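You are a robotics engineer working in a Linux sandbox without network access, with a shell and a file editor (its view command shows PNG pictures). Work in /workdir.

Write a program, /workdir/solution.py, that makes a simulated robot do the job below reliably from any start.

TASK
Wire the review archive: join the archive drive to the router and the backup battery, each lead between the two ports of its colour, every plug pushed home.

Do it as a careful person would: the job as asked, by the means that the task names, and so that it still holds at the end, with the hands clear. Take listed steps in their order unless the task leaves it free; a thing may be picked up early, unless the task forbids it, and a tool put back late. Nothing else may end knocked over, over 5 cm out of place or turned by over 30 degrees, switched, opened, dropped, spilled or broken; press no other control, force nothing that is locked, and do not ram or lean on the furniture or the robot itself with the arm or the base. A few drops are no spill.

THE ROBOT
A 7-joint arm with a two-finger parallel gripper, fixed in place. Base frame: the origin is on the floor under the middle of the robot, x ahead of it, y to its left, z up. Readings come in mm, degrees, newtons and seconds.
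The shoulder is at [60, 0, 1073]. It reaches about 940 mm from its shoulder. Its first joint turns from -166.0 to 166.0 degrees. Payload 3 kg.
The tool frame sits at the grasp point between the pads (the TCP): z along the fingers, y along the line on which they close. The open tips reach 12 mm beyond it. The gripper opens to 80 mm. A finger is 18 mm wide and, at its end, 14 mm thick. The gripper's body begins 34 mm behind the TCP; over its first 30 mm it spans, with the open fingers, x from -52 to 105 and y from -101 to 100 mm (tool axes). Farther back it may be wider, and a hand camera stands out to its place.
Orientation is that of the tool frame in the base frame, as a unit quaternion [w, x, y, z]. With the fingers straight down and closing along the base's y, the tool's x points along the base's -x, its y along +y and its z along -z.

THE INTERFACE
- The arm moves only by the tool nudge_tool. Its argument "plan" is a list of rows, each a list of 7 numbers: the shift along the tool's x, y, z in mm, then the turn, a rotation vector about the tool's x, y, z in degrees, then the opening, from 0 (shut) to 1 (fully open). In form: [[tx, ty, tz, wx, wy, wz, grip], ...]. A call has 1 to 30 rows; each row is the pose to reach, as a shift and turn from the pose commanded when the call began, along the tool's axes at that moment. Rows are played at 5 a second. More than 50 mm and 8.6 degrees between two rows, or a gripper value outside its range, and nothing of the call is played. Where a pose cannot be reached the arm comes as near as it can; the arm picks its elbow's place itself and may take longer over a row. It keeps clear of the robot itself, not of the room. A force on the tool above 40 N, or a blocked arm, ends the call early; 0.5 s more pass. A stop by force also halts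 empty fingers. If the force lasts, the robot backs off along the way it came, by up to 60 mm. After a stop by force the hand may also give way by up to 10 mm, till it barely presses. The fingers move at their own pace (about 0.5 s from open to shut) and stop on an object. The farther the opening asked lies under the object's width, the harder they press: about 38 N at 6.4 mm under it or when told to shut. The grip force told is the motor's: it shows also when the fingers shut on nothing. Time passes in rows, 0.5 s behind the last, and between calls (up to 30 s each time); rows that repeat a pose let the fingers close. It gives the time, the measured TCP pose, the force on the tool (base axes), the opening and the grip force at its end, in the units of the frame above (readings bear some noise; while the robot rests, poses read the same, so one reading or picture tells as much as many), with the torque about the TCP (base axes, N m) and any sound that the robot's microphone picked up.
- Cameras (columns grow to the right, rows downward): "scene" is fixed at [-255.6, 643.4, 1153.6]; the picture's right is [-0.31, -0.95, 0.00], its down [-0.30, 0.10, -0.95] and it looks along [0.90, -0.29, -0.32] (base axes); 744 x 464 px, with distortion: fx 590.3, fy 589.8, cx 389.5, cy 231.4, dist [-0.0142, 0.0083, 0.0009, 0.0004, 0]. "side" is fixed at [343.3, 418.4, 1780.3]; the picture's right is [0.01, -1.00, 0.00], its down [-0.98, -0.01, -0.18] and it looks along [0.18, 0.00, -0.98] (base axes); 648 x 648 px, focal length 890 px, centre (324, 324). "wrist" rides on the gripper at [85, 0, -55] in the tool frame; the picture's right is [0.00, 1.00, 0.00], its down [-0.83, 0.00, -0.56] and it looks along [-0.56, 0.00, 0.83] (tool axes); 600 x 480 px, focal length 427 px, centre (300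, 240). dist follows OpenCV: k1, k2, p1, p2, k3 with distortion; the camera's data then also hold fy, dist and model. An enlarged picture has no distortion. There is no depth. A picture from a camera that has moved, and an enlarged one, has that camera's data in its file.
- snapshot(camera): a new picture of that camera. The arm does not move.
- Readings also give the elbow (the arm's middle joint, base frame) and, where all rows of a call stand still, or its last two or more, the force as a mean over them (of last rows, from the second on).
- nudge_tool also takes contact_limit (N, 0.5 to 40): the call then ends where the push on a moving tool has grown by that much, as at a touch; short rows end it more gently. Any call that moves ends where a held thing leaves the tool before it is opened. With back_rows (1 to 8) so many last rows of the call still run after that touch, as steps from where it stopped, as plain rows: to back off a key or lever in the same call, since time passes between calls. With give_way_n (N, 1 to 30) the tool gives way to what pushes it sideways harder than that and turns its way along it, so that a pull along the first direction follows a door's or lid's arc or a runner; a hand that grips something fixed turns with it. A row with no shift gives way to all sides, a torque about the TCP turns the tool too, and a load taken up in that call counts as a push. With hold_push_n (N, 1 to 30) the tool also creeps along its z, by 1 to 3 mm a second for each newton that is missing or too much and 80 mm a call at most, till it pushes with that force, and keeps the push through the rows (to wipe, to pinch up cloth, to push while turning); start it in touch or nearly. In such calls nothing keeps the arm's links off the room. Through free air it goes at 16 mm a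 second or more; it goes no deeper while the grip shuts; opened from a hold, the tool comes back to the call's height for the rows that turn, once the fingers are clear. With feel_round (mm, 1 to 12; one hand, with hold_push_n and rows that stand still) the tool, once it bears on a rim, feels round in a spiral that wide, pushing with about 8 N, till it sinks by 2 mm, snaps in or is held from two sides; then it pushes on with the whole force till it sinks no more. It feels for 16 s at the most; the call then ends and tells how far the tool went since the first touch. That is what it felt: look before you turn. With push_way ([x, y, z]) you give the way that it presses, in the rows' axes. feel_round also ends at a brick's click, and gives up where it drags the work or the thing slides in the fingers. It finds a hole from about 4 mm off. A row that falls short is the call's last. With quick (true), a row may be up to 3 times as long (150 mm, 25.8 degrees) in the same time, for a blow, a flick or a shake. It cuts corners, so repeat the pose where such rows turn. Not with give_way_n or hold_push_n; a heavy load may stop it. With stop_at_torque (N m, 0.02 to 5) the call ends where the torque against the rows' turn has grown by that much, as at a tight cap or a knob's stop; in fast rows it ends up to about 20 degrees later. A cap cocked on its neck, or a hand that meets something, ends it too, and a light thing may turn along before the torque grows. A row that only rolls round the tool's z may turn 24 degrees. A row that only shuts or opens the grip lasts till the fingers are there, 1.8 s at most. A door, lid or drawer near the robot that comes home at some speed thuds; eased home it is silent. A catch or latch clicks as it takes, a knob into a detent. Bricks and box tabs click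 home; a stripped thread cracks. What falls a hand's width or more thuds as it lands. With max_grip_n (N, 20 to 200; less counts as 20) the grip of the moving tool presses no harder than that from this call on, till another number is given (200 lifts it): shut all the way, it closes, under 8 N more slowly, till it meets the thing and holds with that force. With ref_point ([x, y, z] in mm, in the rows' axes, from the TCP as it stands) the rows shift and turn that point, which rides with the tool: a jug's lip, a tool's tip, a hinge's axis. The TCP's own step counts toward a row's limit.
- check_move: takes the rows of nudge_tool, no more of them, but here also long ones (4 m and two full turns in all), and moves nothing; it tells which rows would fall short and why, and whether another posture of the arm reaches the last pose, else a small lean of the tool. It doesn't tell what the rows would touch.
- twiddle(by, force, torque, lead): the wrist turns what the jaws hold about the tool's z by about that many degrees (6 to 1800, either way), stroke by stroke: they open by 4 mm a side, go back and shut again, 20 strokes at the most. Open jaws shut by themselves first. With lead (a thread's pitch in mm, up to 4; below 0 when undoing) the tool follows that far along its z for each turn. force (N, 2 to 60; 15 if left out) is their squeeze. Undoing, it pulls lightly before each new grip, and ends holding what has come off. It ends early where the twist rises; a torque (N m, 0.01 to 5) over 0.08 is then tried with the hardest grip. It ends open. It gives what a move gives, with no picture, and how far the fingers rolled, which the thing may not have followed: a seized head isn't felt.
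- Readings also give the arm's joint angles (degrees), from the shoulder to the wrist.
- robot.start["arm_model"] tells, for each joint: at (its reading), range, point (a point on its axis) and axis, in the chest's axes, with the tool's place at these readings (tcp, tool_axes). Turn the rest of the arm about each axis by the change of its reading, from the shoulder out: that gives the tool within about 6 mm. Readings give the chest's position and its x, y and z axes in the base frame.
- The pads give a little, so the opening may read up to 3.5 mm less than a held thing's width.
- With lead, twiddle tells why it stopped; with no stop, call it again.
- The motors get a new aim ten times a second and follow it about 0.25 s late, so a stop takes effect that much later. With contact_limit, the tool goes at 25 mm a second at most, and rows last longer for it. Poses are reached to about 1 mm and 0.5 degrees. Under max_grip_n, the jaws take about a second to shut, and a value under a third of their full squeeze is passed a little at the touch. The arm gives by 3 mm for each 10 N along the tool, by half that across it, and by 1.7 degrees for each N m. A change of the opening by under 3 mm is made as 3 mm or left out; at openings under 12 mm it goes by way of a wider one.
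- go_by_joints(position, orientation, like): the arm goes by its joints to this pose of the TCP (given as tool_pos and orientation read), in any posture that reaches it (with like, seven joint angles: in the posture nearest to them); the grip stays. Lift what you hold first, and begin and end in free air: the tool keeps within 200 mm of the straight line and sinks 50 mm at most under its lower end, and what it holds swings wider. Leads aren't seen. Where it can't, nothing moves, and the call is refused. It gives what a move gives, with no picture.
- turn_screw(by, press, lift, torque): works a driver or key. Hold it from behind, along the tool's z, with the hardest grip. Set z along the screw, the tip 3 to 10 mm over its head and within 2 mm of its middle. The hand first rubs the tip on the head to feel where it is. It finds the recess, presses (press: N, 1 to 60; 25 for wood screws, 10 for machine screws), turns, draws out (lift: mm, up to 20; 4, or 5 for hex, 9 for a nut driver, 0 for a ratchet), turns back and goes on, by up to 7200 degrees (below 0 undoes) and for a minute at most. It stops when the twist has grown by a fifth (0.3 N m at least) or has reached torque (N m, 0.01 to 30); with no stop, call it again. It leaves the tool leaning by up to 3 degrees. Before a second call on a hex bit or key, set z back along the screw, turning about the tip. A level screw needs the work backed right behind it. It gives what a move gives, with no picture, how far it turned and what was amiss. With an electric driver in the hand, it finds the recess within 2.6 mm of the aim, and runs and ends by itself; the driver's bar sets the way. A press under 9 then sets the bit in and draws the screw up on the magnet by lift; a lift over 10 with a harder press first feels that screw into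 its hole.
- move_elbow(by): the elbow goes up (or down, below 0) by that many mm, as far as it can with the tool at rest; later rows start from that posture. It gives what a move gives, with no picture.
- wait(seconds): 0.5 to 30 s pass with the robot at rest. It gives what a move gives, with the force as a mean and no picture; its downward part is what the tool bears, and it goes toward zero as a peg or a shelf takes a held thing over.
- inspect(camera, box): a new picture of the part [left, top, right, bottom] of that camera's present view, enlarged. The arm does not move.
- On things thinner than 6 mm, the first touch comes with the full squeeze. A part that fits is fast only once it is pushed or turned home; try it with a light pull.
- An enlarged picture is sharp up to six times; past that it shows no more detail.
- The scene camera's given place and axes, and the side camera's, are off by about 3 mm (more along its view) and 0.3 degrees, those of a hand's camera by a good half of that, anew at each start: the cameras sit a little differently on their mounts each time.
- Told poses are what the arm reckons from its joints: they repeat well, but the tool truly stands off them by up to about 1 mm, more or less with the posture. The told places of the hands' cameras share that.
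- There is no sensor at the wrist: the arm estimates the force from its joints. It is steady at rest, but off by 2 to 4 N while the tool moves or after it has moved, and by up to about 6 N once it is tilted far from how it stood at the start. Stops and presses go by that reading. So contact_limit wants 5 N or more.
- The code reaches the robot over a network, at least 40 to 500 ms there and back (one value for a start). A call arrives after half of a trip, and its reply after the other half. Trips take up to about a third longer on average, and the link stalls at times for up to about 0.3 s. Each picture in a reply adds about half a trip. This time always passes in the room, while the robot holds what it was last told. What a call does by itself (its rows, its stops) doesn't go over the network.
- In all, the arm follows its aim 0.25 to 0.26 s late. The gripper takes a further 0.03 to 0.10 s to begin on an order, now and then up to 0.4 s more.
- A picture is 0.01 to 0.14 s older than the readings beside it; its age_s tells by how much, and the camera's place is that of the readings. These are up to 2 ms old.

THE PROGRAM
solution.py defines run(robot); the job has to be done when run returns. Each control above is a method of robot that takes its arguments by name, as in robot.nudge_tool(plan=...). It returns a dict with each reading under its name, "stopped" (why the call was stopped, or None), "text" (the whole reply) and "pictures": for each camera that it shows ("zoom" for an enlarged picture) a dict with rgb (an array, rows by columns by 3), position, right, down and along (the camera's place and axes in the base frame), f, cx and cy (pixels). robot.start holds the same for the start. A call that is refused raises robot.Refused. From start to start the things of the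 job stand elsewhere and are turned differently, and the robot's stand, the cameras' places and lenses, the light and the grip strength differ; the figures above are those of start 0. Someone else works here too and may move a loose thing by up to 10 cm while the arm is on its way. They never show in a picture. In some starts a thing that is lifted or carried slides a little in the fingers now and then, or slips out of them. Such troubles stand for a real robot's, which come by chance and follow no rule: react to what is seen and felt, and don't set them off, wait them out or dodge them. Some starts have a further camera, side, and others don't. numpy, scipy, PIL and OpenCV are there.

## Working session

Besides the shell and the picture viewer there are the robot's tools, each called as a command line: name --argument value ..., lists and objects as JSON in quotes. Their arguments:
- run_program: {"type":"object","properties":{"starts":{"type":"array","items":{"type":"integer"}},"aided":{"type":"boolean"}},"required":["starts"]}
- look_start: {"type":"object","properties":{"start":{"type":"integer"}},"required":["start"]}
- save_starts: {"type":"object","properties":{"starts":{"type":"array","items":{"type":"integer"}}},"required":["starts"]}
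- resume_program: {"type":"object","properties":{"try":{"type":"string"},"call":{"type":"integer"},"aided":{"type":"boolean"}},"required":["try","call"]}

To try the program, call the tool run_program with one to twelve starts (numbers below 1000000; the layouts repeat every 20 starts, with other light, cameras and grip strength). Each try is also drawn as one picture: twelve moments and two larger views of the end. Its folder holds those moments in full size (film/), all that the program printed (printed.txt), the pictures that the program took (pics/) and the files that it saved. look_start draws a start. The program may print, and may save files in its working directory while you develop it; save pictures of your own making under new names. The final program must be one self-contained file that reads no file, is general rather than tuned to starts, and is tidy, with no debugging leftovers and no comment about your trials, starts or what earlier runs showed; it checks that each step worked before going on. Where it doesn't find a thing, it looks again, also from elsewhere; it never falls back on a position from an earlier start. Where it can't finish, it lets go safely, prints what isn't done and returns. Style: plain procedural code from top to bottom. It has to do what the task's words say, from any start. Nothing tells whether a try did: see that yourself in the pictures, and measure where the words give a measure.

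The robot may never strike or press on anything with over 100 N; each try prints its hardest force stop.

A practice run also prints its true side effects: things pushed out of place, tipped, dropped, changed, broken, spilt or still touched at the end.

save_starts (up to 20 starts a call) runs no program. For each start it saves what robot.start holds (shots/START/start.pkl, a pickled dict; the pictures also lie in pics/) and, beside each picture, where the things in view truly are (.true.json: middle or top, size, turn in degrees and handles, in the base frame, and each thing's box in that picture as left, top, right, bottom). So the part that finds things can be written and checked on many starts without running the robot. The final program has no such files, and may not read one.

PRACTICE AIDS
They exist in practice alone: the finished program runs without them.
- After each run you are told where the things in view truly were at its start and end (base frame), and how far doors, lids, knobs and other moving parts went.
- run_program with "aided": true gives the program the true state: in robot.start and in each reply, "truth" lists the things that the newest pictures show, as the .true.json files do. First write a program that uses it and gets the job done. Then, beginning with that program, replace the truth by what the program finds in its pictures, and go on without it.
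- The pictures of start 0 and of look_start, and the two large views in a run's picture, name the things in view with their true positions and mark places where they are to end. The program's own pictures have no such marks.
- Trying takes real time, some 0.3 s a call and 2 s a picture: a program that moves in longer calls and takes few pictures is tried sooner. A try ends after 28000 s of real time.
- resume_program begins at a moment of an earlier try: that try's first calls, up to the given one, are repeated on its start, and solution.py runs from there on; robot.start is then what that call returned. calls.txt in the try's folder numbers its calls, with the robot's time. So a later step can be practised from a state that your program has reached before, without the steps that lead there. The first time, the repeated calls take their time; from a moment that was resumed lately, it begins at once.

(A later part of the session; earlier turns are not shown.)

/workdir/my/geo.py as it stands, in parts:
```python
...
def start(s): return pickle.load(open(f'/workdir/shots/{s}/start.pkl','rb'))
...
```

run_program --starts '[820790,394571,166352,738133,609914,45695,971476,283257,517038,852819]'

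```text
start 820790: the program ran to its end; ended at 827 s after 376 calls; force stops 0; side effects: none; picture: runs/049_start820790/film.png
truly, at the start (base frame, mm): blue lead middle [487.0, 386.0, 743.0]; blue plug middle [370.0, 513.0, 746.0], turned 43.0 degrees; blue plug middle [605.0, 260.0, 746.0], turned -137.0 degrees; green lead middle [567.0, 350.0, 743.0]; green plug middle [411.0, 459.0, 747.0], turned 55.0 degrees; green plug middle [721.0, 238.0, 746.0], turned -125.0 degrees; red lead middle [571.0, 216.0, 743.0]; red plug middle [430.0, 345.0, 746.0], turned 47.0 degrees; red plug middle [708.0, 84.0, 746.0], turned -133.0 degrees
truly, at the end (base frame, mm): blue lead middle [446.0, 440.0, 771.0]; blue plug middle [472.0, 543.0, 788.0], turned -46.0 degrees; blue plug middle [550.0, 465.0, 788.0], turned -45.0 degrees; green lead middle [586.0, 294.0, 764.0]; green plug middle [592.0, 421.0, 788.0], turned -45.0 degrees; green plug middle [712.0, 301.0, 788.0], turned -45.0 degrees; red lead middle [631.0, 250.0, 766.0]; red plug middle [634.0, 379.0, 787.0], turned -45.0 degrees; red plug middle [761.0, 252.0, 788.0], turned -45.0 degrees; medium star middle [328.0, 677.0, 779.0], turned -45.0 degrees; large star middle [284.0, 720.0, 790.0], turned -45.0 degrees

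start 394571: the program ran to its end; ended at 681 s after 372 calls; force stops 0; side effects: none; picture: runs/049_start394571/film.png
truly, at the start (base frame, mm): blue lead middle [320.0, 439.0, 743.0]; blue plug middle [189.0, 551.0, 746.0], turned 48.0 degrees; blue plug middle [458.0, 336.0, 746.0], turned -128.0 degrees; green lead middle [480.0, 312.0, 743.0]; green plug middle [314.0, 406.0, 746.0], turned 59.0 degrees; green plug middle [647.0, 220.0, 746.0], turned -119.0 degrees; red lead middle [201.0, 457.0, 743.0]; red plug middle [117.0, 629.0, 746.0], turned 20.0 degrees; red plug middle [288.0, 287.0, 746.0], turned -154.0 degrees; medium star middle [115.0, 747.0, 779.0], turned -45.0 degrees
truly, at the end (base frame, mm): blue lead middle [235.0, 510.0, 769.0]; blue plug middle [260.0, 614.0, 788.0], turned -45.0 degrees; blue plug middle [338.0, 536.0, 788.0], turned -45.0 degrees; green lead middle [374.0, 365.0, 765.0]; green plug middle [379.0, 492.0, 788.0], turned -45.0 degrees; green plug middle [500.0, 372.0, 788.0], turned -45.0 degrees; red lead middle [420.0, 321.0, 767.0]; red plug middle [422.0, 450.0, 788.0], turned -45.0 degrees; red plug middle [549.0, 323.0, 788.0], turned -45.0 degrees; medium star middle [115.0, 747.0, 779.0], turned -45.0 degrees; large star middle [72.0, 791.0, 790.0], turned -45.0 degrees

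start 166352: the program ran to its end; ended at 647 s after 333 calls; force stops 0; side effects: none; picture: runs/049_start166352/film.png
truly, at the start (base frame, mm): blue lead middle [451.0, 471.0, 743.0]; blue plug middle [331.0, 596.0, 746.0], turned 44.0 degrees; blue plug middle [572.0, 348.0, 746.0], turned -136.0 degrees; green lead middle [591.0, 276.0, 743.0]; green plug middle [430.0, 378.0, 746.0], turned 57.0 degrees; green plug middle [750.0, 171.0, 746.0], turned -123.0 degrees; red lead middle [485.0, 268.0, 743.0]; red plug middle [367.0, 418.0, 746.0], turned 38.0 degrees; red plug middle [601.0, 117.0, 746.0], turned -142.0 degrees
truly, at the end (base frame, mm): blue lead middle [446.0, 439.0, 769.0]; blue plug middle [472.0, 543.0, 788.0], turned -45.0 degrees; blue plug middle [550.0, 464.0, 788.0], turned -45.0 degrees; green lead middle [586.0, 294.0, 764.0]; green plug middle [591.0, 422.0, 788.0], turned -45.0 degrees; green plug middle [712.0, 301.0, 788.0], turned -45.0 degrees; red lead middle [631.0, 249.0, 767.0]; red plug middle [633.0, 379.0, 787.0], turned -45.0 degrees; red plug middle [761.0, 252.0, 788.0], turned -45.0 degrees; medium star middle [327.0, 677.0, 779.0], turned -45.0 degrees; large star middle [284.0, 721.0, 790.0], turned -45.0 degrees

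start 738133: the program ran to its end; ended at 685 s after 369 calls; force stops 0; side effects: none; picture: runs/049_start738133/film.png
truly, at the start (base frame, mm): blue lead middle [716.0, 9.0, 743.0]; blue plug middle [712.0, 182.0, 746.0], turned 1.0 degrees; blue plug middle [721.0, -163.0, 746.0], turned -179.0 degrees; green lead middle [684.0, -216.0, 743.0]; green plug middle [654.0, -28.0, 746.0], turned 9.0 degrees; green plug middle [712.0, -404.0, 746.0], turned -171.0 degrees; red lead middle [633.0, 67.0, 743.0]; red plug middle [680.0, 251.0, 746.0], turned -15.0 degrees; red plug middle [582.0, -117.0, 746.0], turned 165.0 degrees
truly, at the end (base frame, mm): blue lead middle [676.0, 95.0, 770.0]; blue plug middle [768.0, 150.0, 788.0], turned -90.0 degrees; blue plug middle [768.0, 40.0, 788.0], turned -90.0 degrees; green lead middle [673.0, -106.0, 764.0]; green plug middle [766.0, -20.0, 788.0], turned -90.0 degrees; green plug middle [766.0, -190.0, 788.0], turned -90.0 degrees; red lead middle [673.0, -169.0, 767.0]; red plug middle [767.0, -80.0, 788.0], turned -90.0 degrees; red plug middle [767.0, -260.0, 788.0], turned -90.0 degrees; medium star middle [760.0, 347.0, 779.0], turned -90.0 degrees; large star middle [760.0, 409.0, 790.0], turned -90.0 degrees

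start 609914: the program ran to its end; ended at 712 s after 336 calls; force stops 0; side effects: none; picture: runs/049_start609914/film.png
truly, at the start (base frame, mm): blue lead middle [476.0, 468.0, 743.0]; blue plug middle [342.0, 577.0, 746.0], turned 51.0 degrees; blue plug middle [610.0, 360.0, 746.0], turned -129.0 degrees; green lead middle [631.0, 325.0, 743.0]; green plug middle [476.0, 435.0, 746.0], turned 54.0 degrees; green plug middle [785.0, 212.0, 746.0], turned -126.0 degrees; red lead middle [495.0, 387.0, 743.0]; red plug middle [334.0, 490.0, 746.0], turned 57.0 degrees; red plug middle [653.0, 280.0, 746.0], turned -123.0 degrees; medium star middle [363.0, 712.0, 779.0], turned -45.0 degrees; large star middle [319.0, 756.0, 790.0], turned -45.0 degrees
truly, at the end (base frame, mm): blue lead middle [482.0, 474.0, 769.0]; blue plug middle [507.0, 578.0, 788.0], turned -45.0 degrees; blue plug middle [586.0, 501.0, 788.0], turned -45.0 degrees; green lead middle [622.0, 330.0, 764.0]; green plug middle [627.0, 457.0, 788.0], turned -45.0 degrees; green plug middle [747.0, 337.0, 788.0], turned -45.0 degrees; red lead middle [666.0, 285.0, 766.0]; red plug middle [669.0, 414.0, 788.0], turned -45.0 degrees; red plug middle [796.0, 287.0, 788.0], turned -45.0 degrees; medium star middle [363.0, 712.0, 779.0], turned -45.0 degrees; large star middle [319.0, 756.0, 790.0], turned -45.0 degrees

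start 45695: the program ran to its end; ended at 762 s after 384 calls; force stops 0; side effects: none; picture: runs/049_start45695/film.png
truly, at the start (base frame, mm): blue lead middle [495.0, 523.0, 743.0]; blue plug middle [364.0, 635.0, 746.0], turned 50.0 degrees; blue plug middle [627.0, 412.0, 746.0], turned -130.0 degrees; green lead middle [604.0, 345.0, 743.0]; green plug middle [443.0, 447.0, 746.0], turned 57.0 degrees; green plug middle [763.0, 241.0, 746.0], turned -123.0 degrees; red lead middle [489.0, 344.0, 743.0]; red plug middle [353.0, 477.0, 746.0], turned 45.0 degrees; red plug middle [623.0, 208.0, 746.0], turned -135.0 degrees; medium star middle [292.0, 783.0, 779.0], turned -45.0 degrees; large star middle [248.0, 827.0, 790.0], turned -45.0 degrees; star holder middle [202.0, 873.0, 748.0], turned -45.0 degrees
truly, at the end (base frame, mm): blue lead middle [411.0, 545.0, 769.0]; blue plug middle [436.0, 649.0, 788.0], turned -45.0 degrees; blue plug middle [515.0, 571.0, 788.0], turned -45.0 degrees; green lead middle [551.0, 401.0, 764.0]; green plug middle [556.0, 528.0, 788.0], turned -45.0 degrees; green plug middle [676.0, 407.0, 787.0], turned -45.0 degrees; red lead middle [595.0, 356.0, 766.0]; red plug middle [598.0, 485.0, 788.0], turned -45.0 degrees; red plug middle [726.0, 358.0, 788.0], turned -46.0 degrees; medium star middle [292.0, 783.0, 779.0], turned -45.0 degrees; large star middle [248.0, 827.0, 790.0], turned -45.0 degrees

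start 971476: the program ran to its end; ended at 757 s after 383 calls; force stops 0; side effects: none; picture: runs/049_start971476/film.png
truly, at the start (base frame, mm): blue lead middle [318.0, 485.0, 743.0]; blue plug middle [185.0, 595.0, 746.0], turned 51.0 degrees; blue plug middle [452.0, 376.0, 746.0], turned -129.0 degrees; green lead middle [515.0, 300.0, 743.0]; green plug middle [369.0, 421.0, 746.0], turned 44.0 degrees; green plug middle [677.0, 202.0, 746.0], turned -117.0 degrees; red lead middle [387.0, 322.0, 743.0]; red plug middle [240.0, 444.0, 746.0], turned 50.0 degrees; red plug middle [533.0, 199.0, 746.0], turned -130.0 degrees
truly, at the end (base frame, mm): blue lead middle [270.0, 475.0, 768.0]; blue plug middle [295.0, 578.0, 787.0], turned -45.0 degrees; blue plug middle [374.0, 501.0, 788.0], turned -45.0 degrees; green lead middle [410.0, 329.0, 764.0]; green plug middle [415.0, 456.0, 788.0], turned -43.0 degrees; green plug middle [535.0, 337.0, 788.0], turned -45.0 degrees; red lead middle [454.0, 285.0, 766.0]; red plug middle [457.0, 414.0, 787.0], turned -45.0 degrees; red plug middle [584.0, 287.0, 788.0], turned -45.0 degrees; medium star middle [151.0, 712.0, 779.0], turned -45.0 degrees; large star middle [107.0, 756.0, 790.0], turned -45.0 degrees

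start 283257: the program ran to its end; ended at 694 s after 359 calls; force stops 0; side effects: none; picture: runs/049_start283257/film.png
truly, at the start (base frame, mm): blue lead middle [436.0, 488.0, 743.0]; blue plug middle [292.0, 582.0, 746.0], turned 57.0 degrees; blue plug middle [582.0, 395.0, 746.0], turned -123.0 degrees; green lead middle [496.0, 353.0, 743.0]; green plug middle [356.0, 482.0, 746.0], turned 47.0 degrees; green plug middle [634.0, 222.0, 746.0], turned -133.0 degrees; red lead middle [372.0, 378.0, 743.0]; red plug middle [218.0, 491.0, 746.0], turned 53.0 degrees; red plug middle [524.0, 263.0, 746.0], turned -127.0 degrees
truly, at the end (base frame, mm): blue lead middle [411.0, 475.0, 769.0]; blue plug middle [437.0, 579.0, 788.0], turned -45.0 degrees; blue plug middle [515.0, 501.0, 788.0], turned -45.0 degrees; green lead middle [551.0, 329.0, 764.0]; green plug middle [556.0, 457.0, 788.0], turned -44.0 degrees; green plug middle [676.0, 337.0, 787.0], turned -45.0 degrees; red lead middle [595.0, 285.0, 766.0]; red plug middle [598.0, 414.0, 788.0], turned -45.0 degrees; red plug middle [725.0, 287.0, 787.0], turned -46.0 degrees; medium star middle [292.0, 712.0, 779.0], turned -45.0 degrees; large star middle [248.0, 756.0, 790.0], turned -45.0 degrees

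start 517038: the program ran to its end; ended at 890 s after 386 calls; force stops 0; side effects: none; picture: runs/049_start517038/film.png
truly, at the start (base frame, mm): blue lead middle [415.0, 563.0, 743.0]; blue plug middle [287.0, 679.0, 746.0], turned 48.0 degrees; blue plug middle [545.0, 449.0, 746.0], turned -132.0 degrees; green lead middle [506.0, 368.0, 743.0]; green plug middle [336.0, 455.0, 746.0], turned 62.0 degrees; green plug middle [674.0, 278.0, 746.0], turned -118.0 degrees; red lead middle [435.0, 438.0, 743.0]; red plug middle [264.0, 523.0, 746.0], turned 63.0 degrees; red plug middle [604.0, 349.0, 746.0], turned -117.0 degrees
truly, at the end (base frame, mm): blue lead middle [305.0, 581.0, 769.0]; blue plug middle [330.0, 684.0, 788.0], turned -45.0 degrees; blue plug middle [409.0, 607.0, 788.0], turned -45.0 degrees; green lead middle [444.0, 435.0, 764.0]; green plug middle [449.0, 562.0, 787.0], turned -44.0 degrees; green plug middle [570.0, 443.0, 788.0], turned -46.0 degrees; red lead middle [490.0, 391.0, 766.0]; red plug middle [492.0, 520.0, 788.0], turned -45.0 degrees; red plug middle [620.0, 393.0, 787.0], turned -45.0 degrees; medium star middle [186.0, 818.0, 779.0], turned -45.0 degrees; large star middle [142.0, 862.0, 790.0], turned -45.0 degrees

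start 852819: the program ran to its end; ended at 794 s after 351 calls; force stops 0; side effects: none; picture: runs/049_start852819/film.png
truly, at the start (base frame, mm): blue lead middle [412.0, 473.0, 743.0]; blue plug middle [290.0, 594.0, 746.0], turned 45.0 degrees; blue plug middle [536.0, 353.0, 746.0], turned -135.0 degrees; green lead middle [446.0, 385.0, 743.0]; green plug middle [293.0, 499.0, 746.0], turned 53.0 degrees; green plug middle [596.0, 268.0, 746.0], turned -127.0 degrees; red lead middle [287.0, 403.0, 743.0]; red plug middle [156.0, 541.0, 746.0], turned 43.0 degrees; red plug middle [415.0, 261.0, 746.0], turned -137.0 degrees; medium star middle [186.0, 747.0, 779.0], turned -45.0 degrees; large star middle [142.0, 791.0, 790.0], turned -45.0 degrees; star holder middle [95.0, 838.0, 748.0], turned -45.0 degrees
truly, at the end (base frame, mm): blue lead middle [305.0, 510.0, 771.0]; blue plug middle [330.0, 613.0, 788.0], turned -45.0 degrees; blue plug middle [409.0, 536.0, 788.0], turned -45.0 degrees; green lead middle [445.0, 364.0, 764.0]; green plug middle [450.0, 492.0, 788.0], turned -44.0 degrees; green plug middle [570.0, 372.0, 788.0], turned -45.0 degrees; red lead middle [489.0, 320.0, 766.0]; red plug middle [492.0, 449.0, 788.0], turned -45.0 degrees; red plug middle [619.0, 323.0, 788.0], turned -45.0 degrees; medium star middle [186.0, 747.0, 779.0], turned -45.0 degrees; large star middle [142.0, 791.0, 790.0], turned -45.0 degrees
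```

```bash
cd /workdir && cat runs/04[89]_start*/printed.txt | wc -c; for d in runs/04[89]_start*; do cmp -s $d/solution.py solution.py || echo differs $d; done; python3 - <<'E'
import glob,re,cv2,numpy as np
ims=[]
for d in sorted(glob.glob('runs/04[89]_start*'),key=lambda d:int(d.split('start')[-1])%20):
    c=''.join({'go_by_joints':'G','snapshot':'s','inspect':'i','nudge_tool':'n'}[l.split()[-1]] for l in open(d+'/calls.txt') if l.split() and l.split()[-1] in('go_by_joints','snapshot','inspect','nudge_tool'))
    parts=re.split(r'(?:Gn?s){3}',c[c.rindex('i',0,45)+1:])[1:]
    seq=[]
    for p in parts:
        if not p: continue
        s,i=p.count('s'),p.count('i')
        seq.append('C'*i if i else ('L%d'%p.count('n') if s==2 else 's%d'%p.count('n') if s==1 else '?'))
    print(d[5:].ljust(16),' '.join(seq))
    im=cv2.imread(d+'/film.png')[600:1000,100:640]; im=cv2.resize(im,(405,300),interpolation=cv2.INTER_AREA)
    cv2.putText(im,d.split('start')[-1],(5,20),0,0.7,(255,0,255),2); ims.append(im)
cv2.imwrite('my/ends.png',np.vstack([np.hstack(ims[i:i+5]) for i in range(0,20,5)]))
E
```

```text
0
048_start310200  s10 L13 s8 L14 s8 C C C C C C
048_start128341  s10 L14 s9 L14 C C C C C C
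048_start774562  s10 L14 s8 L15 s8 s8 C C C C C C
048_start56783   s10 L13 s9 L14 s8 L14 s8 C C C C C C
048_start902124  s10 L13 L15 s8 L14 s8 C C C C C C
048_start463905  s10 L13 L14 L14 C C C C C C
048_start231686  s10 L13 s8 L9 L13 s8 L9 s8 s8 C C C C C C C
048_start687447  s10 L13 L13 s8 L14 C C C C C C
048_start15228   s10 L13 L13 s8 L14 C C C C C C
048_start549009  s10 s8 L13 L13 L14 C C C C C C
049_start820790  s10 L13 L13 s8 L15 s8 L14 C C C C C C
049_start394571  s10 s8 L13 s8 L14 C C C s8 s8 C C C
049_start166352  s10 L13 s8 L14 s8 L13 C C C C C C
049_start738133  s10 s8 L13 L13 s8 L14 s8 C C C s8 C C C
049_start609914  s10 L13 s8 L14 L14 C C C C C C
049_start45695   s10 L13 L13 s8 L13 s8 L14 s8 C C C C C C
049_start971476  s10 L13 L13 s8 L14 s8 s8 C C C s8 C C C
049_start283257  s10 L13 L14 s8 L14 s8 C C C C C C
049_start517038  s10 s8 L13 L13 s8 s8 s8 L14 s8 C C C C C C
049_start852819  s10 s8 L14 s8 L14 s8 C C C C C C
```

View /workdir/my/ends.png

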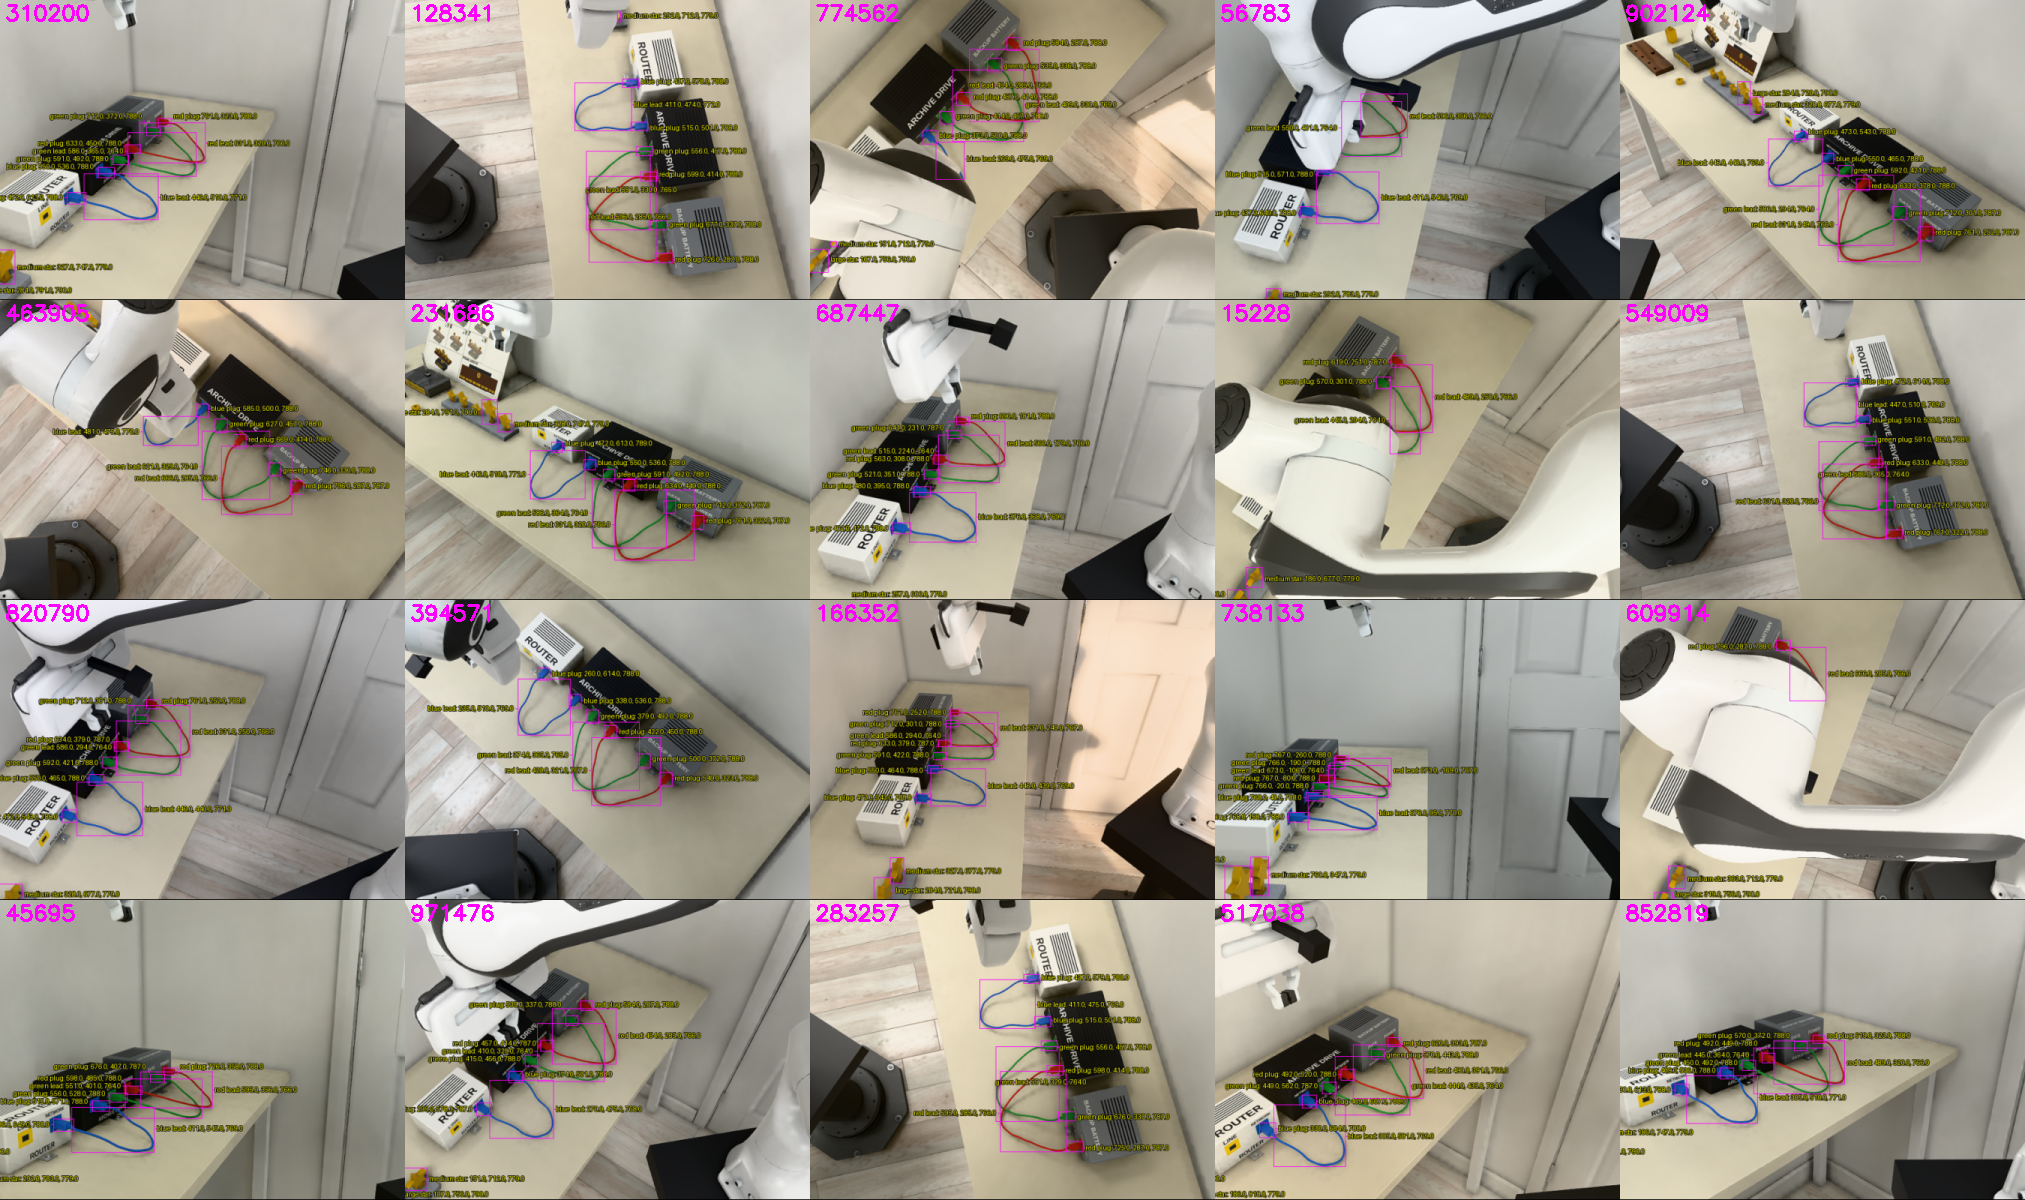

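```bash
cd /workdir && python3 - <<'E'
import re,glob,os,cv2,numpy as np
d='runs/048_start231686'
L=[l.split() for l in open(d+'/calls.txt')]
L=[l for l in L if l and l[-1] in('go_by_joints','snapshot','inspect','nudge_tool')]
c=''.join({'go_by_joints':'G','snapshot':'s','inspect':'i','nudge_tool':'n'}[l[-1]] for l in L)
ms=list(re.finditer(r'(?:Gn?s){3}',c))
for a,b in zip(ms[1:],ms[2:]):
    p=c[a.end():b.start()]
    print(L[a.end()][0],p,' '.join('%s:%.1f'%(L[k][0],float(L[k][1])-float(L[k-1][1])) for k in range(a.end()+5,b.start())) if p.count('n')==9 or 'i' in p and p.count('n')<18 else '')
E
```

```text
42 Gnsnnnnnnnnn 
60 Gnsnsnnnnnnnnnnn 
82 Gnsnnnnnnn 
98 Gnsnsnnnnnnn 103:1.9 104:2.7 105:1.1 106:5.0 107:3.5 108:1.1 109:1.0
116 Gnsnsnnnnnnnnnnn 
138 Gnsnnnnnnn 
154 Gnsnsnnnnnnn 159:1.9 160:2.7 161:1.1 162:7.7 163:3.5 164:1.1 165:1.0
172 Gnsnnnnnnn 
188 Gnsnnnnnnn 
204 Gnsnsnnnnnsinnnnnnnnnnnnnnnn 
238 Gnsnsnnnnnsinnnnnnnnnnnnn 
269 Gnsnsnnnnnsinnnnnnnnnnnnnnn 
302 Gnsnsnnnnnsinnnnnnnnnnnnnnn 
335 Gnsnsnnnnnsinnnnnnnn 340:1.9 341:2.7 342:1.0 343:9.5 344:2.9 345:0.1 346:0.2 347:8.1 348:4.7 349:1.0 350:1.1 351:1.8 352:6.0 353:1.1 354:1.0
361 Gnsnsnnnnnsinnnnnnnnnnnnn 
392 Gnsnsnnnnnsinnnnnnnnnnnnn 
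```

```bash
cd /workdir && cp solution.py my/final_solution.py && printf 'def run(robot):\n    print([l for l in robot.start["text"].splitlines() if l.startswith(("stopped", "heard", "opening"))])\n' > solution.py; python3 - <<'E'
import glob,os,cv2,numpy as np
d='runs/048_start231686'
calls=[l.split() for l in open(d+'/calls.txt')]
shots=[int(c[0]) for c in calls if c and c[-1] in('snapshot','inspect')]
pics=[p for p in sorted(glob.glob(d+'/pics/*.png')) if not os.path.basename(p).startswith('000')]
m=dict(zip(shots,pics));ims=[]
for n in (346,372):
    im=cv2.resize(cv2.imread(m[n]),(600,480)); cv2.putText(im,f'call {n}',(5,470),0,0.7,(255,0,255),2); ims.append(im)
cv2.imwrite('my/hook.png',np.hstack(ims))
E
```

```text
(no output)
```

resume_program --try "048_start231686" --call 106

```text
start 231686: the program ran to its end; ended at 183 s after 0 calls; force stops 0; side effects: none; picture: runs/050_start231686/film.png
truly, at the start (base frame, mm): blue lead middle [463.0, 519.0, 743.0]; blue plug middle [330.0, 628.0, 746.0], turned 54.0 degrees; blue plug middle [584.0, 396.0, 746.0], turned -139.0 degrees; green lead middle [635.0, 398.0, 743.0]; green plug middle [514.0, 546.0, 746.0], turned 39.0 degrees; green plug middle [753.0, 249.0, 746.0], turned -141.0 degrees; red lead middle [400.0, 452.0, 743.0]; red plug middle [255.0, 575.0, 746.0], turned 49.0 degrees; red plug middle [543.0, 325.0, 746.0], turned -131.0 degrees; medium star middle [328.0, 747.0, 779.0], turned -45.0 degrees; large star middle [284.0, 791.0, 790.0], turned -45.0 degrees
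truly, at the end (base frame, mm): blue lead middle [463.0, 519.0, 743.0]; blue plug middle [330.0, 628.0, 746.0], turned 54.0 degrees; blue plug middle [584.0, 396.0, 746.0], turned -139.0 degrees; green lead middle [631.0, 360.0, 743.0]; green plug middle [532.0, 523.0, 746.0], turned 32.0 degrees; green plug middle [721.0, 193.0, 746.0], turned -154.0 degrees; red lead middle [389.0, 430.0, 743.0]; red plug middle [263.0, 573.0, 746.0], turned 42.0 degrees; red plug middle [514.0, 286.0, 746.0], turned -138.0 degrees
['opening: 0.0', 'heard: thud', 'stopped in row 11: the held thing left the tool; the commanded pose is now the measured one']
```

resume_program --try "048_start231686" --call 162

```text
start 231686: the program ran to its end; ended at 305 s after 0 calls; force stops 0; side effects: ar blue lead a is still touched; picture: runs/051_start231686/film.png
truly, at the start (base frame, mm): blue lead middle [463.0, 519.0, 743.0]; blue plug middle [330.0, 628.0, 746.0], turned 54.0 degrees; blue plug middle [584.0, 396.0, 746.0], turned -139.0 degrees; green lead middle [635.0, 398.0, 743.0]; green plug middle [514.0, 546.0, 746.0], turned 39.0 degrees; green plug middle [753.0, 249.0, 746.0], turned -141.0 degrees; red lead middle [400.0, 452.0, 743.0]; red plug middle [255.0, 575.0, 746.0], turned 49.0 degrees; red plug middle [543.0, 325.0, 746.0], turned -131.0 degrees; medium star middle [328.0, 747.0, 779.0], turned -45.0 degrees; large star middle [284.0, 791.0, 790.0], turned -45.0 degrees
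truly, at the end (base frame, mm): blue lead middle [337.0, 583.0, 786.0]; blue plug middle [207.0, 675.0, 843.0], turned 55.0 degrees; blue plug middle [471.0, 488.0, 746.0], turned -125.0 degrees; green lead middle [684.0, 268.0, 743.0]; green plug middle [589.0, 433.0, 746.0], turned 30.0 degrees; red lead middle [389.0, 430.0, 743.0]; red plug middle [263.0, 573.0, 746.0], turned 42.0 degrees; red plug middle [514.0, 286.0, 746.0], turned -138.0 degrees; large star middle [284.0, 791.0, 790.0], turned -45.0 degrees; medium star middle [328.0, 747.0, 779.0], turned -45.0 degrees; small star middle [237.0, 838.0, 770.0], turned -45.0 degrees; star holder middle [237.0, 838.0, 748.0], turned -45.0 degrees; medium star middle [190.0, 885.0, 779.0], turned -45.0 degrees; small star middle [149.0, 926.0, 770.0], turned -45.0 degrees; award plinth middle [41.0, 1059.0, 800.0], turned -45.0 degrees
['opening: 15.0']
```

```bash
cd /workdir && cp my/final_solution.py solution.py && md5sum solution.py runs/049_start852819/solution.py && python3 -c "import solution; print(callable(solution.run))"
```

```text
558a37ec466914bb909d3e9101d3f597  solution.py
558a37ec466914bb909d3e9101d3f597  runs/049_start852819/solution.py
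True
```

View /workdir/my/hook.png

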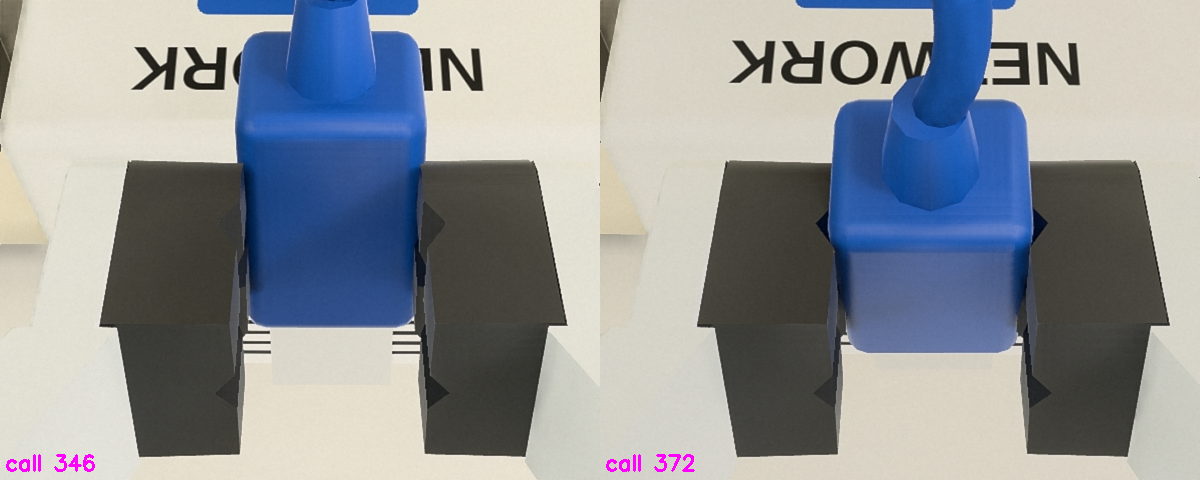

